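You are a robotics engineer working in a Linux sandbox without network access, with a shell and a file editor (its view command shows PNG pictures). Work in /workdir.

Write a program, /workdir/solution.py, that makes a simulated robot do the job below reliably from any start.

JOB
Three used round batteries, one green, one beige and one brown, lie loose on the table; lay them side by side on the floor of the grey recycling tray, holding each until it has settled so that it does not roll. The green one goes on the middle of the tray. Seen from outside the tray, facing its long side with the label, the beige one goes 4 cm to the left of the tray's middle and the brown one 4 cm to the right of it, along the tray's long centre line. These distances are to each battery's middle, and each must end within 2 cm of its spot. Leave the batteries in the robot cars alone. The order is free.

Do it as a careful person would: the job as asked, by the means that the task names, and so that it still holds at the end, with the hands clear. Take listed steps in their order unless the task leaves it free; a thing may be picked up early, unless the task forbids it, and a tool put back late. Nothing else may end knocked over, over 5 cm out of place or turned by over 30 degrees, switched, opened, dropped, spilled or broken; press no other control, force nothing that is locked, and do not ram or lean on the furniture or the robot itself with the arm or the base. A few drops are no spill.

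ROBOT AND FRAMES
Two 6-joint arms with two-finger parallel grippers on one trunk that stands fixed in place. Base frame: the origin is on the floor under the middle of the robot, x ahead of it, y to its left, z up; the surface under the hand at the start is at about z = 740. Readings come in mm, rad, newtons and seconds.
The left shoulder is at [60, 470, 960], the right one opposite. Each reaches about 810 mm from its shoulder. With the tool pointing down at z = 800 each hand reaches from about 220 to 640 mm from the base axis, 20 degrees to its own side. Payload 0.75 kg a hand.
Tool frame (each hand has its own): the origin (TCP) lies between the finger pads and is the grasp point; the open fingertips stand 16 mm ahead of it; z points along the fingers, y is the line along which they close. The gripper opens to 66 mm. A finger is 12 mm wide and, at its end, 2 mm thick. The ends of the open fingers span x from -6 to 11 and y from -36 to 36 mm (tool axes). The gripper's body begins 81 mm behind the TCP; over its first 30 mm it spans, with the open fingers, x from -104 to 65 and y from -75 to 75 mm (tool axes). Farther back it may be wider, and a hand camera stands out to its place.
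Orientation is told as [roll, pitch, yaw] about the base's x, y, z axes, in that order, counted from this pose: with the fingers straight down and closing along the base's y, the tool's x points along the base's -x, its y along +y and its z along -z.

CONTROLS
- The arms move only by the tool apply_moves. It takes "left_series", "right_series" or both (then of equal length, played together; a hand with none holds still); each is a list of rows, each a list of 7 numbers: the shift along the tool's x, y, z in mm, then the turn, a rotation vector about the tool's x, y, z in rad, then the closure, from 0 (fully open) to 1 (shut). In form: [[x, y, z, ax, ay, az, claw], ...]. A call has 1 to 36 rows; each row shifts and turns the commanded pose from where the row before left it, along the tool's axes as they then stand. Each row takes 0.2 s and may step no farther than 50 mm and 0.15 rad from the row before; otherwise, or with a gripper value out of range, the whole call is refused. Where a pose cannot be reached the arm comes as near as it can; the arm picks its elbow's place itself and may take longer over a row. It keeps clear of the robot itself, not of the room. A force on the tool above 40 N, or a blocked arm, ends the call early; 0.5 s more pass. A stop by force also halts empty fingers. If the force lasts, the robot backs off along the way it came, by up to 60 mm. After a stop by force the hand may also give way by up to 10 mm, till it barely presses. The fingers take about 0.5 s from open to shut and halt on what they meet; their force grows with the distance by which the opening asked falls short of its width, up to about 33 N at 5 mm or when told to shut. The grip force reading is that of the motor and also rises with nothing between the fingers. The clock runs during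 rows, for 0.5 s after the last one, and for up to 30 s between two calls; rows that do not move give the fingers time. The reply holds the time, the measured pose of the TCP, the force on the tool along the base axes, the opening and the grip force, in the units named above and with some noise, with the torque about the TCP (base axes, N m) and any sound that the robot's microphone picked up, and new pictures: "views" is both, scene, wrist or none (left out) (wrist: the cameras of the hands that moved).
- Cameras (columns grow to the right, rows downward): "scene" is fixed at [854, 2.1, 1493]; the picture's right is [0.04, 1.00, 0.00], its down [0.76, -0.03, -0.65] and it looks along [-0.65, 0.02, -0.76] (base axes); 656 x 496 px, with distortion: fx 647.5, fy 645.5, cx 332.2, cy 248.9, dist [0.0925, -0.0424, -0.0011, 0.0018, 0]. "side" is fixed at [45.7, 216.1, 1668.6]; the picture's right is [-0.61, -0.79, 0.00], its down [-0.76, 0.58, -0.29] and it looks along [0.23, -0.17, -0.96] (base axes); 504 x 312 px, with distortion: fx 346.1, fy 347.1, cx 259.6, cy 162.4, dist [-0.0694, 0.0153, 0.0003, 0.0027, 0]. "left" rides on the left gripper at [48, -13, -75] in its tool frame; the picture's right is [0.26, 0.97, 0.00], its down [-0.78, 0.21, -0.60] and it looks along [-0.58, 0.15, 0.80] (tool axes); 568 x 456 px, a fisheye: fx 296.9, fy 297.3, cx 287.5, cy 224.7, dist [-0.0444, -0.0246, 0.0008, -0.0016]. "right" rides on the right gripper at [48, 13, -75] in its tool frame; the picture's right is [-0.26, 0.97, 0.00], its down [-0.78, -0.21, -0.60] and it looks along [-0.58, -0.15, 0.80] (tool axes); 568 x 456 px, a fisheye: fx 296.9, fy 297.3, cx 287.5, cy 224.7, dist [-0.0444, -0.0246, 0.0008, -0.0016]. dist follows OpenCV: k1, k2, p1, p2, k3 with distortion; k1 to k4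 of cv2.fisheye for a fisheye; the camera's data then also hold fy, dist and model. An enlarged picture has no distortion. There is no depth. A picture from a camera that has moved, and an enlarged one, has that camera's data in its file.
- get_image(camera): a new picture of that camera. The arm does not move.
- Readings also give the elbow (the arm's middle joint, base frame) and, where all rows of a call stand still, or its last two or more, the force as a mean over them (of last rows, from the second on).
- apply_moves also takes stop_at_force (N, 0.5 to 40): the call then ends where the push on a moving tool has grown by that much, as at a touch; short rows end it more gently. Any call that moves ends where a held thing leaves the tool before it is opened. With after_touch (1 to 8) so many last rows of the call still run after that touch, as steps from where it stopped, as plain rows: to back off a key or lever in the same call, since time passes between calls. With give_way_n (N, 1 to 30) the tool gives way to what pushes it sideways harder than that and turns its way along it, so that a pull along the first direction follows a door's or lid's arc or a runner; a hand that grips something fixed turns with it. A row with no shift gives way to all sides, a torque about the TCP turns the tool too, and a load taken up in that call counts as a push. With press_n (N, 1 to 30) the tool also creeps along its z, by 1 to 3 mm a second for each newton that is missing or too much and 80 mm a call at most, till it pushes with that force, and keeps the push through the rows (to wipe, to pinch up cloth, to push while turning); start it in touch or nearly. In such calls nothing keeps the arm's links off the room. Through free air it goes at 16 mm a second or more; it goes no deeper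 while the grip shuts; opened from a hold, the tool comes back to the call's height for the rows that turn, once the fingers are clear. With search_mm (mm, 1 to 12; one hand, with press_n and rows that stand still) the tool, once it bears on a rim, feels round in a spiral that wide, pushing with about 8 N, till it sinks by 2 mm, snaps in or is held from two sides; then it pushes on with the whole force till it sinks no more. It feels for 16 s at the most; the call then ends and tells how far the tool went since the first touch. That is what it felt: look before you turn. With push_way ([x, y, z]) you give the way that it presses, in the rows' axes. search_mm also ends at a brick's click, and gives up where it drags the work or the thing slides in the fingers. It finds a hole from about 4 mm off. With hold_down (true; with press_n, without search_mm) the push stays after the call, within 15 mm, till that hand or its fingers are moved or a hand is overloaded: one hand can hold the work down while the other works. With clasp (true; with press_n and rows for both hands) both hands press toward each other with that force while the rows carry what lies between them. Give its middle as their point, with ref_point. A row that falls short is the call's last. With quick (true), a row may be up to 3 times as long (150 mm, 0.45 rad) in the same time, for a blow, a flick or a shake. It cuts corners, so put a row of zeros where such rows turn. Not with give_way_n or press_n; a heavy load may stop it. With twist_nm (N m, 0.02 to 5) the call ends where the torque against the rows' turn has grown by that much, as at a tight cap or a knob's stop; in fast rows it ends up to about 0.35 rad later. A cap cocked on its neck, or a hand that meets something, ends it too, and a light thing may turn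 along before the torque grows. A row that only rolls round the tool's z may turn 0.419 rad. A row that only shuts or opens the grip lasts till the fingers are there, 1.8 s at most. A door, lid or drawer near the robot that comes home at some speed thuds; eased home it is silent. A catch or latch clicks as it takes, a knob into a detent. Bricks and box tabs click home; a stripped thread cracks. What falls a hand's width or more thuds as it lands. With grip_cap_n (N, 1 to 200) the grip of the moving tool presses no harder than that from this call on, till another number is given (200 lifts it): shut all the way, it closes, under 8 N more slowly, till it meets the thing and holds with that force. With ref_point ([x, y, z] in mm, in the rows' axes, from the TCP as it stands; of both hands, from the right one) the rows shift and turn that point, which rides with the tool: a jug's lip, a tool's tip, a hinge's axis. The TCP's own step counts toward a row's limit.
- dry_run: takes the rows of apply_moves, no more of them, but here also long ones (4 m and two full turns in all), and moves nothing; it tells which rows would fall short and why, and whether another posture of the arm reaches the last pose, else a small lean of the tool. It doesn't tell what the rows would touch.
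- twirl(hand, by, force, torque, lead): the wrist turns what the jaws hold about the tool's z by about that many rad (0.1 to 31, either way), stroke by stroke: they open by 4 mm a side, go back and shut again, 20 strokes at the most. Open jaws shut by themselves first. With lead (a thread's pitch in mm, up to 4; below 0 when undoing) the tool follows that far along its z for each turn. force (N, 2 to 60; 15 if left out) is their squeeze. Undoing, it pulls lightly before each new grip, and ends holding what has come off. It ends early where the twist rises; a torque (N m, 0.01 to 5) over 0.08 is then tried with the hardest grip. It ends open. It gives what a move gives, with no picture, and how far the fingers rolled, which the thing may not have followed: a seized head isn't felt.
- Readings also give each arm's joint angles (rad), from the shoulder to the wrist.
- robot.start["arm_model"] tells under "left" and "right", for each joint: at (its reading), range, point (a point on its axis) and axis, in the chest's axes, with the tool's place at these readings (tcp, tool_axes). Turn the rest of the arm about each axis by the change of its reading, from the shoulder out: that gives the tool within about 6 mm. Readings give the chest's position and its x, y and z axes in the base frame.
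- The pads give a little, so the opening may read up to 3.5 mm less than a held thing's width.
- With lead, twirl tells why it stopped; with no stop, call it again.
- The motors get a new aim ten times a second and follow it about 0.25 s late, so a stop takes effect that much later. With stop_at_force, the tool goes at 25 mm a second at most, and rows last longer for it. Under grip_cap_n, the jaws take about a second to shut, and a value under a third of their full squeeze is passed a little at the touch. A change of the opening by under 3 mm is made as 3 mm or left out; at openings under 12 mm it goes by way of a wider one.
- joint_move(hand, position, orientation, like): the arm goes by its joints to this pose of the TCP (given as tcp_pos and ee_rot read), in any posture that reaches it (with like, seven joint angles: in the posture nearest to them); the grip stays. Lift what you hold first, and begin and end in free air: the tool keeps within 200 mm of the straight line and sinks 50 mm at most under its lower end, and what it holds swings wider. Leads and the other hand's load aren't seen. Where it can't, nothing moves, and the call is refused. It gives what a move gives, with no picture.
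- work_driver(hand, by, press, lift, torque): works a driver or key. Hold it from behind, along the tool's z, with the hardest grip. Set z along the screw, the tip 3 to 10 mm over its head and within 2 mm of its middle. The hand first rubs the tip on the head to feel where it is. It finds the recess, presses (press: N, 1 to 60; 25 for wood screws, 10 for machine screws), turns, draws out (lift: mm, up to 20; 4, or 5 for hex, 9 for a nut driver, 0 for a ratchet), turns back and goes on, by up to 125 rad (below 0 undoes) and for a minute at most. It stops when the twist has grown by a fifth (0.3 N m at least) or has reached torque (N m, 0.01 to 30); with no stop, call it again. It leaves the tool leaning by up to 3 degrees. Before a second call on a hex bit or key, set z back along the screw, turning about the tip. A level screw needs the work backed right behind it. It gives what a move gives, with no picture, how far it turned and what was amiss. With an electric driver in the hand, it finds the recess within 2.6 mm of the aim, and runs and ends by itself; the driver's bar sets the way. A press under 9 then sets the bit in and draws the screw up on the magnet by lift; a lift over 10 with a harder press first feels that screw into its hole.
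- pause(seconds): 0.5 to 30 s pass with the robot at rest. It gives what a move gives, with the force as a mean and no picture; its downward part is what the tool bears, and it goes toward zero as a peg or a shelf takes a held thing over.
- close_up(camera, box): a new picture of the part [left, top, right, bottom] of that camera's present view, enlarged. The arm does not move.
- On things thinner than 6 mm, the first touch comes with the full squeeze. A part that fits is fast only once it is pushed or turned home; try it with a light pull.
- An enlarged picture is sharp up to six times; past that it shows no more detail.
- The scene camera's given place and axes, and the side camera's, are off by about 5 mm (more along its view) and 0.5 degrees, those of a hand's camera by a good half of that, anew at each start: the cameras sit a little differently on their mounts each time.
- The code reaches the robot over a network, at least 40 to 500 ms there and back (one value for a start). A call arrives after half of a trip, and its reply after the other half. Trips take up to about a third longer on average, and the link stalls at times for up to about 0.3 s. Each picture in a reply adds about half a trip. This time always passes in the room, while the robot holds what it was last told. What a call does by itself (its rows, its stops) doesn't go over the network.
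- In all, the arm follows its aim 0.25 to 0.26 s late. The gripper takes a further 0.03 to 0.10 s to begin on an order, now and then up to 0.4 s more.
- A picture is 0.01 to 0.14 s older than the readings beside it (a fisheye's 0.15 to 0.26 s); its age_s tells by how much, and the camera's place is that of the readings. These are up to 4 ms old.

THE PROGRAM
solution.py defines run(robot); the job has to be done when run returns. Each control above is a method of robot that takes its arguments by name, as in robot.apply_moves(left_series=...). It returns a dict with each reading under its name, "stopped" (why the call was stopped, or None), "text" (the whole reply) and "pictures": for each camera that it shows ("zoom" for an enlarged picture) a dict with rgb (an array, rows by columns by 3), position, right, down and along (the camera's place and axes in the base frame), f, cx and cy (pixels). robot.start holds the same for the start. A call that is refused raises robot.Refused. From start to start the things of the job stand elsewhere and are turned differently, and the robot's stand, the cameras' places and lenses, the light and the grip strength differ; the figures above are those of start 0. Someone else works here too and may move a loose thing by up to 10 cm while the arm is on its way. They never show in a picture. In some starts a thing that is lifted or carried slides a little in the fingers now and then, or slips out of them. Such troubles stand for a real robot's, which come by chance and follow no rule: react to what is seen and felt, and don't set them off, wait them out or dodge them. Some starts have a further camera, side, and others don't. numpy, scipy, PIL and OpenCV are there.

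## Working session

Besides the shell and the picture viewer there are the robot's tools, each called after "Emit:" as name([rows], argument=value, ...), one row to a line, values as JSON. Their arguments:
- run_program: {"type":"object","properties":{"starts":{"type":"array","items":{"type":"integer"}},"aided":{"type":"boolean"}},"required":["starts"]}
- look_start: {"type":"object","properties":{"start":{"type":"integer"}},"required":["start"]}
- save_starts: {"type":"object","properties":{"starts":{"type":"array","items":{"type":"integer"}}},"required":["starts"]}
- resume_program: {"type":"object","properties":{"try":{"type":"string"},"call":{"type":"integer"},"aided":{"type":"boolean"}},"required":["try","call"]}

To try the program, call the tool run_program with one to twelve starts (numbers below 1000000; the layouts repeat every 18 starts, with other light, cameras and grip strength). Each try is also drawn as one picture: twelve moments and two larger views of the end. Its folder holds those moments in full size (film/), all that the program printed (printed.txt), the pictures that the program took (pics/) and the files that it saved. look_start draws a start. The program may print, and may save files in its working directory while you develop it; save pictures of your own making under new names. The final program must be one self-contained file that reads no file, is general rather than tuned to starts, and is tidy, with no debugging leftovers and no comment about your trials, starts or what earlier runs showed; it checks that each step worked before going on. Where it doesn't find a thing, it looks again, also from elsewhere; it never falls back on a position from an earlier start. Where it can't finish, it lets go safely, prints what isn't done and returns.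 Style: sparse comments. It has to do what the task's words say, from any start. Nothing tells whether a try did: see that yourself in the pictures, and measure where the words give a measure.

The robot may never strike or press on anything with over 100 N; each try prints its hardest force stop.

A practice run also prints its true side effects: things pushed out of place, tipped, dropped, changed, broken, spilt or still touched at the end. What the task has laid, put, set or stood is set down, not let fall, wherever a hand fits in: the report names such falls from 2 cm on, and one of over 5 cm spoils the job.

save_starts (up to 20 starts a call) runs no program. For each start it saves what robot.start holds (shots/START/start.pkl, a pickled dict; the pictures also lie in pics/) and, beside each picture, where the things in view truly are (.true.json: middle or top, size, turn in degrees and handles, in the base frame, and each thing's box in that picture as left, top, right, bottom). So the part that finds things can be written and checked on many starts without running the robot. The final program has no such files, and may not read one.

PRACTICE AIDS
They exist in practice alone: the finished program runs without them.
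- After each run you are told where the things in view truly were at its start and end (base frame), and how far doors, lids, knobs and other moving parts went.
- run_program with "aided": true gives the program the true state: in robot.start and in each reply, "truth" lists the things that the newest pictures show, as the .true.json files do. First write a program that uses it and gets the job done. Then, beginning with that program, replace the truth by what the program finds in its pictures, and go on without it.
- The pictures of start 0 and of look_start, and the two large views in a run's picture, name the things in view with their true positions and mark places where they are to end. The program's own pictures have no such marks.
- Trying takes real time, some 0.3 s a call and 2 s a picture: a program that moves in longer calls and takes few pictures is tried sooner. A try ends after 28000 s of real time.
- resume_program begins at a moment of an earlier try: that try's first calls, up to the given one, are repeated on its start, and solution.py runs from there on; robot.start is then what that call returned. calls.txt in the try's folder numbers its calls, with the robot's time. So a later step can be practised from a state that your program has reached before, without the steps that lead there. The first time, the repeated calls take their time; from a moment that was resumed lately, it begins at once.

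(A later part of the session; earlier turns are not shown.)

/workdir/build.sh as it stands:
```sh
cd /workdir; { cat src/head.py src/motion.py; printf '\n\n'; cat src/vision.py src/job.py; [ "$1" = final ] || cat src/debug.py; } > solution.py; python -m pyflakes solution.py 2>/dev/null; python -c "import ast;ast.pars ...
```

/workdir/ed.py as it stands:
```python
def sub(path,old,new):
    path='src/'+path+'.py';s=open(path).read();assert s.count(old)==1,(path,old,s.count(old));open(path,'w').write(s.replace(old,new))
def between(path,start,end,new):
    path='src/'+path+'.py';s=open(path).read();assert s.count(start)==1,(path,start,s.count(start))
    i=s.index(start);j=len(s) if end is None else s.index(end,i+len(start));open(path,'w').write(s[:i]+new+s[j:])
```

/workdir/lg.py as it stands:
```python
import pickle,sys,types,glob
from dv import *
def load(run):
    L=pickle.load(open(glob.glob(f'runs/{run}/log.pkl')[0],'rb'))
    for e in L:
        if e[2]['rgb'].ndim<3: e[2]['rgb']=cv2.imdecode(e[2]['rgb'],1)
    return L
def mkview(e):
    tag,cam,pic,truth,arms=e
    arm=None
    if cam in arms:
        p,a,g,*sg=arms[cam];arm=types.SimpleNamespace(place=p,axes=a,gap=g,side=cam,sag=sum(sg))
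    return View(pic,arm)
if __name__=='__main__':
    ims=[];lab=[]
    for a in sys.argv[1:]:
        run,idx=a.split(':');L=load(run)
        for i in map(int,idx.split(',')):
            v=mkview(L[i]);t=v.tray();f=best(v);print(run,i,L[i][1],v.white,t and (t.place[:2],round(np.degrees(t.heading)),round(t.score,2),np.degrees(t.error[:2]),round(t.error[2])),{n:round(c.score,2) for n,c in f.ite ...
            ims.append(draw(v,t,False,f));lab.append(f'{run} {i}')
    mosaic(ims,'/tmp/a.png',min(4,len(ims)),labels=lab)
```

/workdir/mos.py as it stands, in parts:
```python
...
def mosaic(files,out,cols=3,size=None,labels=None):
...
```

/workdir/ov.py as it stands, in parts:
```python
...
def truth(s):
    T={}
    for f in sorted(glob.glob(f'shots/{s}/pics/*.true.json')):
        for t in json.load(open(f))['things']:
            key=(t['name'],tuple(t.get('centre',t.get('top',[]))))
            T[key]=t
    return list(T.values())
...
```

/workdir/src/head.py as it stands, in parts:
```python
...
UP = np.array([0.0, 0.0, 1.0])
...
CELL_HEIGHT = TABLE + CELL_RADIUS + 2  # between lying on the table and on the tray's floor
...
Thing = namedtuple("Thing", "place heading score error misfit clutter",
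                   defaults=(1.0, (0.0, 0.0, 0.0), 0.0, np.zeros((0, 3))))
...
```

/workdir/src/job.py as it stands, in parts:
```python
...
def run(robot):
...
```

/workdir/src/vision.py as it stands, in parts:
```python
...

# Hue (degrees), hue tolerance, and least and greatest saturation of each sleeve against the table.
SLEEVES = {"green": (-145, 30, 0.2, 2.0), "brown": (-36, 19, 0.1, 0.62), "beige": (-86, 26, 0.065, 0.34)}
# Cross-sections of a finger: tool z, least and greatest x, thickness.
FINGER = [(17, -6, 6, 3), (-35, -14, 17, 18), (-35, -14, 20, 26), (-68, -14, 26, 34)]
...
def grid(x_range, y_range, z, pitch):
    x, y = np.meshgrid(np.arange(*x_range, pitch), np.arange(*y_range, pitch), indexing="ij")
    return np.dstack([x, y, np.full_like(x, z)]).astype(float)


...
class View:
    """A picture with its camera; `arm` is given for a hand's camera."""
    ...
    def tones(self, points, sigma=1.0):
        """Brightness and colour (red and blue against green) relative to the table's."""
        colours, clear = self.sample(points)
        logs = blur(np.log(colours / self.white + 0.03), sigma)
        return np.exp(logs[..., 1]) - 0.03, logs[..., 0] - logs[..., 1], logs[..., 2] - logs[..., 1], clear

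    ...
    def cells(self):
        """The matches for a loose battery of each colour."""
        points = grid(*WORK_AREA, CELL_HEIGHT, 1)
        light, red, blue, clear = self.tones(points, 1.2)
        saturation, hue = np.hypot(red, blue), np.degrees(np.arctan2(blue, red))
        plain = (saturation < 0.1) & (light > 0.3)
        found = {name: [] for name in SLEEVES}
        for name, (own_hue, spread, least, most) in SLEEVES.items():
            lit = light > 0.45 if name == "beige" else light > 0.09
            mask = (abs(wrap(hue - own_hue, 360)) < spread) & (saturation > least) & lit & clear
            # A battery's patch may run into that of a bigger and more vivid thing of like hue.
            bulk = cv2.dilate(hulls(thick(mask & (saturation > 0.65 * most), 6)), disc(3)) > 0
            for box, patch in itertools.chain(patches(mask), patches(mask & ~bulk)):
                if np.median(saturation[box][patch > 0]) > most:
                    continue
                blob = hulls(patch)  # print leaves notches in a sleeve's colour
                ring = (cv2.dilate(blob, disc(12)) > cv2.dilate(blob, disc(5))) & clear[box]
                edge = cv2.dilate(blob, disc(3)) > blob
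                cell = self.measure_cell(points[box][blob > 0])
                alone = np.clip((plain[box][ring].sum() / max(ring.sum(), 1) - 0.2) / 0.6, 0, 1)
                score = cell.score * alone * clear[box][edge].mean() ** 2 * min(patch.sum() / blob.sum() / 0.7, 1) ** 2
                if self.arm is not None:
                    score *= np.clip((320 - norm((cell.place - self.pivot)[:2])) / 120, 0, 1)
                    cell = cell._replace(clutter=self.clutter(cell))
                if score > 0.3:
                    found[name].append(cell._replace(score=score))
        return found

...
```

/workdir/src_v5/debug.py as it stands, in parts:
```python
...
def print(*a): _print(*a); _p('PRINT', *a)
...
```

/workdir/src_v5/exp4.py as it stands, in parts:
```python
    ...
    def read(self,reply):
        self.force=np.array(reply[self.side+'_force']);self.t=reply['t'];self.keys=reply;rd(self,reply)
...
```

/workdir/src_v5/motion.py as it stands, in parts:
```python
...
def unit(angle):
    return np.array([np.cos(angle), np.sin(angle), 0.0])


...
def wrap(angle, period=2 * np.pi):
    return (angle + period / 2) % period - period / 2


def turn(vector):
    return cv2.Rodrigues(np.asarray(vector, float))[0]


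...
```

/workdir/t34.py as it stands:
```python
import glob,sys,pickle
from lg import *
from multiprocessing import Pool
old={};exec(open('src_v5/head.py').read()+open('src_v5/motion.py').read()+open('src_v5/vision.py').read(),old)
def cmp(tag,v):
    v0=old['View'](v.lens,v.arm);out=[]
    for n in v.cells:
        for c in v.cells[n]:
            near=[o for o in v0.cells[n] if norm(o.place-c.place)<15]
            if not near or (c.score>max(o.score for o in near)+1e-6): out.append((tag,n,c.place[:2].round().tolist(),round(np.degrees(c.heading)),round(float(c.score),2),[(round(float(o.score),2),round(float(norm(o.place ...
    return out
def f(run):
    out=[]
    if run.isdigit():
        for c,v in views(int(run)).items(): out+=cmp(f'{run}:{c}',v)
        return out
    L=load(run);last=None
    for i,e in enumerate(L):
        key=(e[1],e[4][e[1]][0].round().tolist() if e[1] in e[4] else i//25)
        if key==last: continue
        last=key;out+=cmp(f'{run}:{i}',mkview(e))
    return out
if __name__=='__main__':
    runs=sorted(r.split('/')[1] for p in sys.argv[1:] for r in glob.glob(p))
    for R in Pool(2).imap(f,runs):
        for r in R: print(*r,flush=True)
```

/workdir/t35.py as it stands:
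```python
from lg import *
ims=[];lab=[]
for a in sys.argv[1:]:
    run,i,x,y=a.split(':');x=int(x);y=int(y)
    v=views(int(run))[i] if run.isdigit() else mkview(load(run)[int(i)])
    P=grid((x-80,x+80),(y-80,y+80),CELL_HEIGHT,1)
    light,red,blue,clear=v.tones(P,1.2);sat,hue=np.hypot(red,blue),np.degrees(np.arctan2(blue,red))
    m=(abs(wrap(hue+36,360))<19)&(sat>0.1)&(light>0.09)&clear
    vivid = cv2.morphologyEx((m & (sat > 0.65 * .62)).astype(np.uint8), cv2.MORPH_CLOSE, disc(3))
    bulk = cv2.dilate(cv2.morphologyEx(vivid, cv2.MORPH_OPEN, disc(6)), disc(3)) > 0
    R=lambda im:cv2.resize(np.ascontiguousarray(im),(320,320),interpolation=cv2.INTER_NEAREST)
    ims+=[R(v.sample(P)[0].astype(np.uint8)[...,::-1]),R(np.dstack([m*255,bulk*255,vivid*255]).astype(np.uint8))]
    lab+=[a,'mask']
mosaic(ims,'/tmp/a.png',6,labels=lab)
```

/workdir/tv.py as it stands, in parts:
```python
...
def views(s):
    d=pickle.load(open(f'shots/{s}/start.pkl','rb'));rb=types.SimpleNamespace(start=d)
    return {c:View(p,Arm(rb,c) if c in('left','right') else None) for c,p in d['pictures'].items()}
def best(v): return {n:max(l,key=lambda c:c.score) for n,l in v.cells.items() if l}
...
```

```bash
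cd /workdir; export OMP_NUM_THREADS=1 OPENBLAS_NUM_THREADS=1; python t35.py 026_start202:56:669:-246 026_start205:1:577:-293 026_start205:13:581:-235 027_start212:20:549:-319 029_start240:42:553:-113 43:right:537:-256 46:right:503:-213 54:side:673:-213 029_start261:23:459:-154
cat > t36.py <<'EOF'
from lg import *
import glob
def feat(v,c):
    P=c.place+grid((-20,21),(-4,5),0,1)@turn(UP*c.heading).T
    light,red,blue,clear=v.tones(P,1.2);sat=np.hypot(red,blue)
    return np.round([np.median(sat),np.percentile(sat,90),np.median(light*np.exp(red)),np.percentile(light*np.exp(red),25),np.median(np.degrees(np.arctan2(blue,red)))],2).tolist()
for l in open('/tmp/o.txt'):
    w=l.replace('[',' ').replace(']',' ').replace(',',' ').split();run,i=w[0].split(':')
    if '261' in run and int(i)>60: continue
    v=views(int(run))[i] if run.isdigit() else mkview(load(run)[int(i)])
    print(w[0],w[2],w[3],w[5],feat(v,Thing(np.array([float(w[2]),float(w[3]),749]),np.radians(float(w[4])))))
F=[]
for s in range(60):
    try: V=views(s)
    except: continue
    for c,v in V.items():
        b=best(v).get('brown')
        if b and b.score>0.6: F.append(feat(v,b))
np.set_printoptions(precision=2);print(np.percentile(F,[0,5,50,95,100],axis=0))
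EOF
python t36.py
```

```text
026_start202:1 669.0 -255.0 0.42 [0.30000001192092896, 0.3400000035762787, 0.9900000095367432, 0.9900000095367432, -29.90999984741211]
026_start202:13 669.0 -246.0 0.51 [0.3100000023841858, 0.44999998807907104, 1.0099999904632568, 1.0, -30.290000915527344]
026_start202:25 669.0 -246.0 0.48 [0.3100000023841858, 0.44999998807907104, 1.0099999904632568, 1.0, -29.989999771118164]
026_start202:35 669.0 -246.0 0.46 [0.3199999928474426, 0.44999998807907104, 1.0, 0.9900000095367432, -29.579999923706055]
026_start202:44 669.0 -245.0 0.48 [0.3199999928474426, 0.46000000834465027, 1.0, 1.0, -29.8700008392334]
026_start202:56 669.0 -246.0 0.54 [0.3199999928474426, 0.4399999976158142, 1.0, 0.9800000190734863, -29.84000015258789]
026_start205:1 577.0 -293.0 0.34 [0.23000000417232513, 0.4699999988079071, 1.1200000047683716, 1.090000033378601, -20.219999313354492]
026_start205:13 581.0 -235.0 0.3 [0.2199999988079071, 0.41999998688697815, 1.1299999952316284, 1.1200000047683716, -19.549999237060547]
027_start212:20 549.0 -319.0 0.59 [0.2800000011920929, 0.5199999809265137, 0.4099999964237213, 0.30000001192092896, -23.93000030517578]
029_start240:42 553.0 -113.0 0.34 [0.2199999988079071, 0.47999998927116394, 0.30000001192092896, 0.2199999988079071, -21.6299991607666]
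029_start243:32 538.0 -171.0 0.44 [0.1599999964237213, 0.5699999928474426, 0.20999999344348907, 0.12999999523162842, -30.639999389648438]
029_start261:16 460.0 -162.0 0.91 [0.20999999344348907, 0.3700000047683716, 0.5699999928474426, 0.4699999988079071, -39.52000045776367]
029_start261:18 460.0 -163.0 0.93 [0.25, 0.3700000047683716, 0.5799999833106995, 0.49000000953674316, -37.66999816894531]
029_start261:20 461.0 -166.0 0.93 [0.25, 0.36000001430511475, 0.6000000238418579, 0.5199999809265137, -39.18000030517578]
029_start261:23 459.0 -154.0 0.72 [0.18000000715255737, 0.27000001072883606, 0.6299999952316284, 0.5699999928474426, -40.099998474121094]
029_start261:24 462.0 -163.0 0.87 [0.3499999940395355, 0.41999998688697815, 0.5099999904632568, 0.47999998927116394, -39.619998931884766]
029_start261:26 462.0 -160.0 0.86 [0.3199999928474426, 0.4399999976158142, 0.5299999713897705, 0.46000000834465027, -40.290000915527344]
029_start261:28 463.0 -161.0 0.5 [0.25999999046325684, 0.44999998807907104, 0.5400000214576721, 0.47999998927116394, -38.25]
029_start261:32 459.0 -154.0 0.61 [0.18000000715255737, 0.25999999046325684, 0.6200000047683716, 0.5600000023841858, -36.22999954223633]
029_start261:42 459.0 -154.0 0.61 [0.18000000715255737, 0.27000001072883606, 0.6299999952316284, 0.5600000023841858, -37.90999984741211]
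029_start261:43 461.0 -162.0 0.72 [0.3199999928474426, 0.4099999964237213, 0.49000000953674316, 0.46000000834465027, -39.52000045776367]
029_start261:45 461.0 -165.0 0.64 [0.3100000023841858, 0.3799999952316284, 0.5, 0.47999998927116394, -38.380001068115234]
029_start261:48 459.0 -154.0 0.63 [0.18000000715255737, 0.25999999046325684, 0.6299999952316284, 0.5699999928474426, -38.84000015258789]
029_start261:49 478.0 -146.0 0.34 [0.25999999046325684, 0.3499999940395355, 0.4399999976158142, 0.3400000035762787, -35.900001525878906]
029_start261:51 459.0 -154.0 0.61 [0.18000000715255737, 0.25999999046325684, 0.6200000047683716, 0.5600000023841858, -39.689998626708984]
029_start261:52 465.0 -168.0 0.86 [0.17000000178813934, 0.3400000035762787, 0.6499999761581421, 0.5600000023841858, -39.59000015258789]
029_start261:54 570.0 -215.0 0.31 [0.2800000011920929, 0.3400000035762787, 0.9800000190734863, 0.9399999976158142, -33.47999954223633]
029_start261:57 459.0 -154.0 0.65 [0.18000000715255737, 0.27000001072883606, 0.6299999952316284, 0.5699999928474426, -37.869998931884766]
029_start261:58 457.0 -167.0 0.96 [0.23999999463558197, 0.3799999952316284, 0.5299999713897705, 0.5, -41.900001525878906]
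029_start261:60 459.0 -154.0 0.63 [0.18000000715255737, 0.27000001072883606, 0.6299999952316284, 0.5600000023841858, -38.79999923706055]
43:right 537.0 -256.0 0.33 [0.3499999940395355, 0.5099999904632568, 0.9800000190734863, 0.9300000071525574, -36.869998931884766]
46:right 503.0 -213.0 0.34 [0.3700000047683716, 0.49000000953674316, 0.9900000095367432, 0.9800000190734863, -28.40999984741211]
48:right 507.0 -245.0 0.31 [0.27000001072883606, 0.3400000035762787, 1.0, 0.9800000190734863, -29.219999313354492]
54:side 673.0 -213.0 0.34 [0.33000001311302185, 0.4099999964237213, 0.9599999785423279, 0.949999988079071, -30.850000381469727]
[[  0.12   0.16   0.41   0.33 -43.2 ]
 [  0.13   0.17   0.48   0.4  -41.53]
 [  0.18   0.26   0.6    0.52 -36.45]
 [  0.25   0.34   0.72   0.65 -32.54]
 [  0.28   0.41   0.75   0.69 -27.74]]
```

View /tmp/a.png

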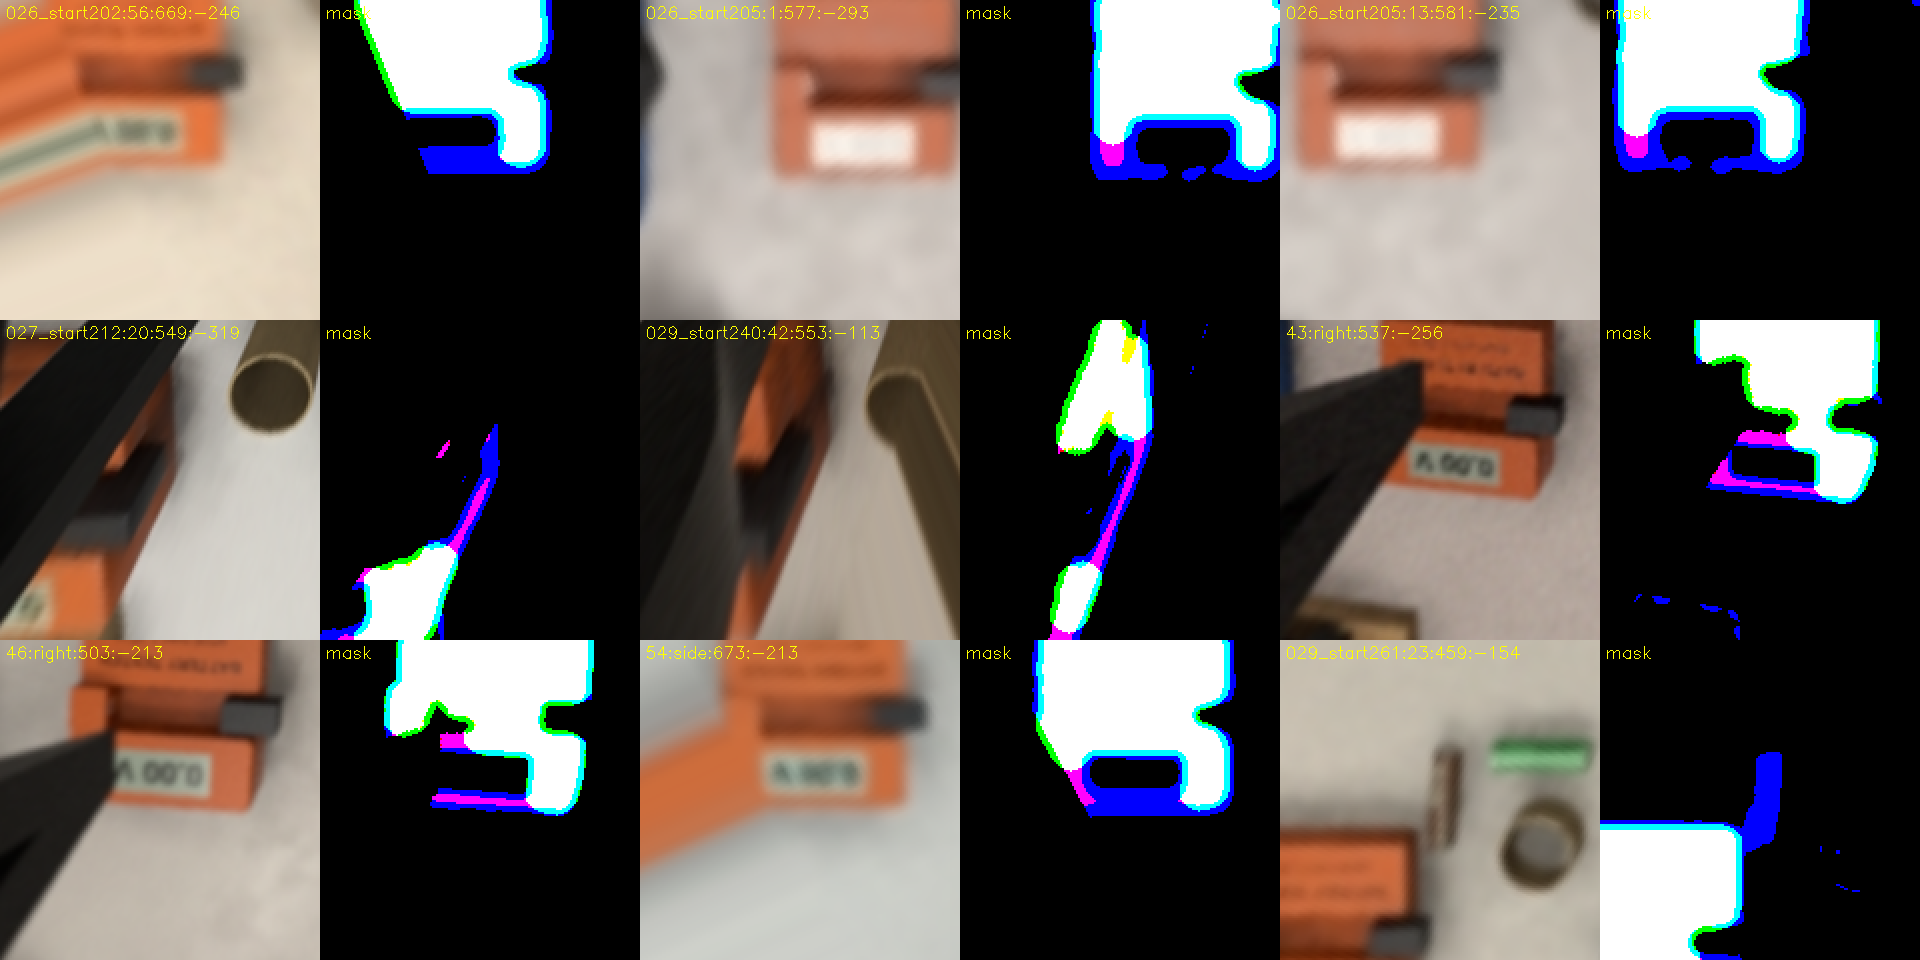

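```bash
cd /workdir; cat > /tmp/e5.py <<'EOF'
from ed import *
between('vision','# Hue (degrees)','# Cross-sections','''# Against the table: hue (degrees), hue tolerance, least and greatest saturation, least brightness, greatest redness.
SLEEVES = {
    "green": (-145, 30, 0.2, 2.0, 0.09, np.inf),
    "brown": (-36, 19, 0.1, 0.62, 0.09, 0.89),
    "beige": (-86, 26, 0.065, 0.34, 0.45, np.inf),
}
''')
between('vision','        for name, (own_hue','            # A battery','''        for name, (own_hue, spread, least, most, darkest, reddest) in SLEEVES.items():
            mask = (abs(wrap(hue - own_hue, 360)) < spread) & (saturation > least) & (light > darkest) & clear
''')
sub('vision','''                if np.median(saturation[box][patch > 0]) > most:
''','''                if np.median(saturation[box][patch > 0]) > most or np.median(redness[box][patch > 0]) > reddest:
''')
sub('vision','''        saturation, hue = np.hypot(red, blue), np.degrees(np.arctan2(blue, red))
''','''        saturation, hue, redness = np.hypot(red, blue), np.degrees(np.arctan2(blue, red)), light * np.exp(red)
''')
EOF
PYTHONPATH=. python /tmp/e5.py; sh build.sh; cat > t37.py <<'EOF'
from lg import *
from multiprocessing import Pool
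import copy
def job(s):
    rng=np.random.default_rng(s);out=[]
    try: V=views(s)
    except Exception: return out
    T=truth(s)
    for cam,v in V.items():
        B={n:c for n,c in best(v).items() if c.score>0.7}
        P=grid((200,620),(-450,560),CELL_HEIGHT,2);light,red,blue,clear=v.tones(P)
        busy=(np.hypot(red,blue)>0.09)|(light<0.35)|~clear
        D=2*cv2.distanceTransform((~busy).astype(np.uint8),cv2.DIST_L2,5)
        objs=[t for t in T if t['name'] in('battery tester','empty tape core','insulating tape','pliers','marker pen','cross screwdriver')]
        for n,c in B.items():
          for rep in range(2):
            for _ in range(3000):
                o=objs[rng.integers(len(objs))]
                if (n=='beige')!=(o['centre'][1]>100) and o['name']!='pliers': continue
                p=np.r_[np.array(o['centre'][:2])+rng.uniform(-110,110,2),CELL_HEIGHT];h=rng.uniform(0,np.pi)
                if p[0]>o['centre'][0]+10 or norm(p-c.place)<70 or (v.arm and norm((p-v.pivot)[:2])>200): continue
                q=(p[:2]+np.outer(np.linspace(-20,20,9),unit(h)[:2])-[200,-450])/2
                d=map_coordinates(D,q.T,order=1);i=d.argmin()
                if 8<d.min()<14 and clear[tuple(np.clip(q.round().astype(int),0,np.array(clear.shape)-1).T)].all() and v.sample(p+grid((-45,46),(-45,46),0,15))[1].all(): break
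            else: continue
            dst=Thing(p,h);w=copy.copy(v);w.__dict__.pop('cells',None)
            def sample(points,v=v,dst=dst,c=c):
                o=(points-dst.place)@turn(UP*dst.heading);m=(abs(o[...,:2])<[28,10]).all(-1)&(abs(o[...,2])<1)
                return View.sample(v,np.where(m[...,None],c.place+o@turn(UP*c.heading).T,points))
            w.sample=sample
            got=[k for k in w.cells[n] if norm(k.place-p)<20]
            g=max(got,key=lambda k:k.score,default=None)
            ok=g and norm(g.place-p)<5 and abs(wrap(g.heading-h,np.pi))<0.15
            im=None if ok else cv2.resize(np.ascontiguousarray(w.sample(p+grid((-70,70),(-70,70),0,1))[0].astype(np.uint8)[...,::-1]),(200,200))
            out.append((s,cam,n,g.score if g else 0,bool(ok),im))
    return out
if __name__=='__main__':
    R=sum(Pool(2).map(job,range(int(sys.argv[1]),int(sys.argv[2]))),[])
    for n in SLEEVES:
        for hand in (0,1):
            r=[x for x in R if x[2]==n and (x[1] in('left','right'))==hand];print(n,hand,len(r),sum(x[4] for x in r),sum(x[3]>0 for x in r))
    bad=[x for x in R if not x[4]][:40]
    mosaic([x[5] for x in bad],'/tmp/a.png',8,labels=[f'{x[0]} {x[1]} {x[2]} {x[3]:.2f}' for x in bad])
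EOF
export OMP_NUM_THREADS=1 OPENBLAS_NUM_THREADS=1; time python t37.py 0 60
```

```text
green 0 224 224 224
green 1 85 85 85
brown 0 147 147 147
brown 1 73 73 73
beige 0 226 225 226
beige 1 100 100 100
real	1m26.614s
user	2m30.327s
sys	0m12.194s
```

View /tmp/a.png

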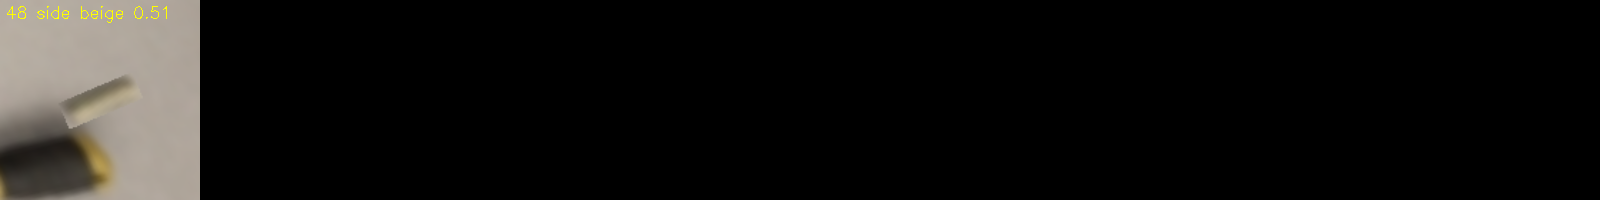

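```bash
cd /workdir; export OMP_NUM_THREADS=1 OPENBLAS_NUM_THREADS=1; sed -i 's/if 8<d.min()<14/if 3<d.min()<8/' t37.py; time python t37.py 0 60
sed -i 's/^    return out\ndef f/XX/' t34.py; python - <<'EOF'
s=open('t34.py').read()
s=s.replace("    return out\ndef f(run):","""        for o in v0.cells[n]:
            if not any(norm(o.place-c.place)<2 and c.score>o.score-0.02 for c in v.cells[n]): out.append((tag,'LOST',n,o.place[:2].round().tolist(),round(float(o.score),2)))
    return out
def f(run):""")
open('t34.py','w').write(s)
EOF
time python t34.py 'runs/02[6-9]_*/log.pkl' 'shots/*/start.pkl' > /tmp/o.txt; grep -v 029_start261 /tmp/o.txt | head -70; grep 029_start261 /tmp/o.txt | grep -v '\[4[56]'
```

```text
green 0 224 224 224
green 1 83 83 83
brown 0 145 143 144
brown 1 72 70 71
beige 0 223 222 223
beige 1 99 99 99
027_start212:20 brown [549.0, -319.0] 158 0.59 []
029_start240:42 brown [553.0, -113.0] 158 0.34 []
029_start243:32 brown [538.0, -171.0] 168 0.44 []
029_start261:49 brown [478.0, -146.0] 172 0.34 []
029_start261:81 brown [478.0, -147.0] 173 0.33 []
real	1m25.663s
user	2m30.156s
sys	0m12.453s

real	4m4.767s
user	7m29.144s
sys	0m33.319s
```

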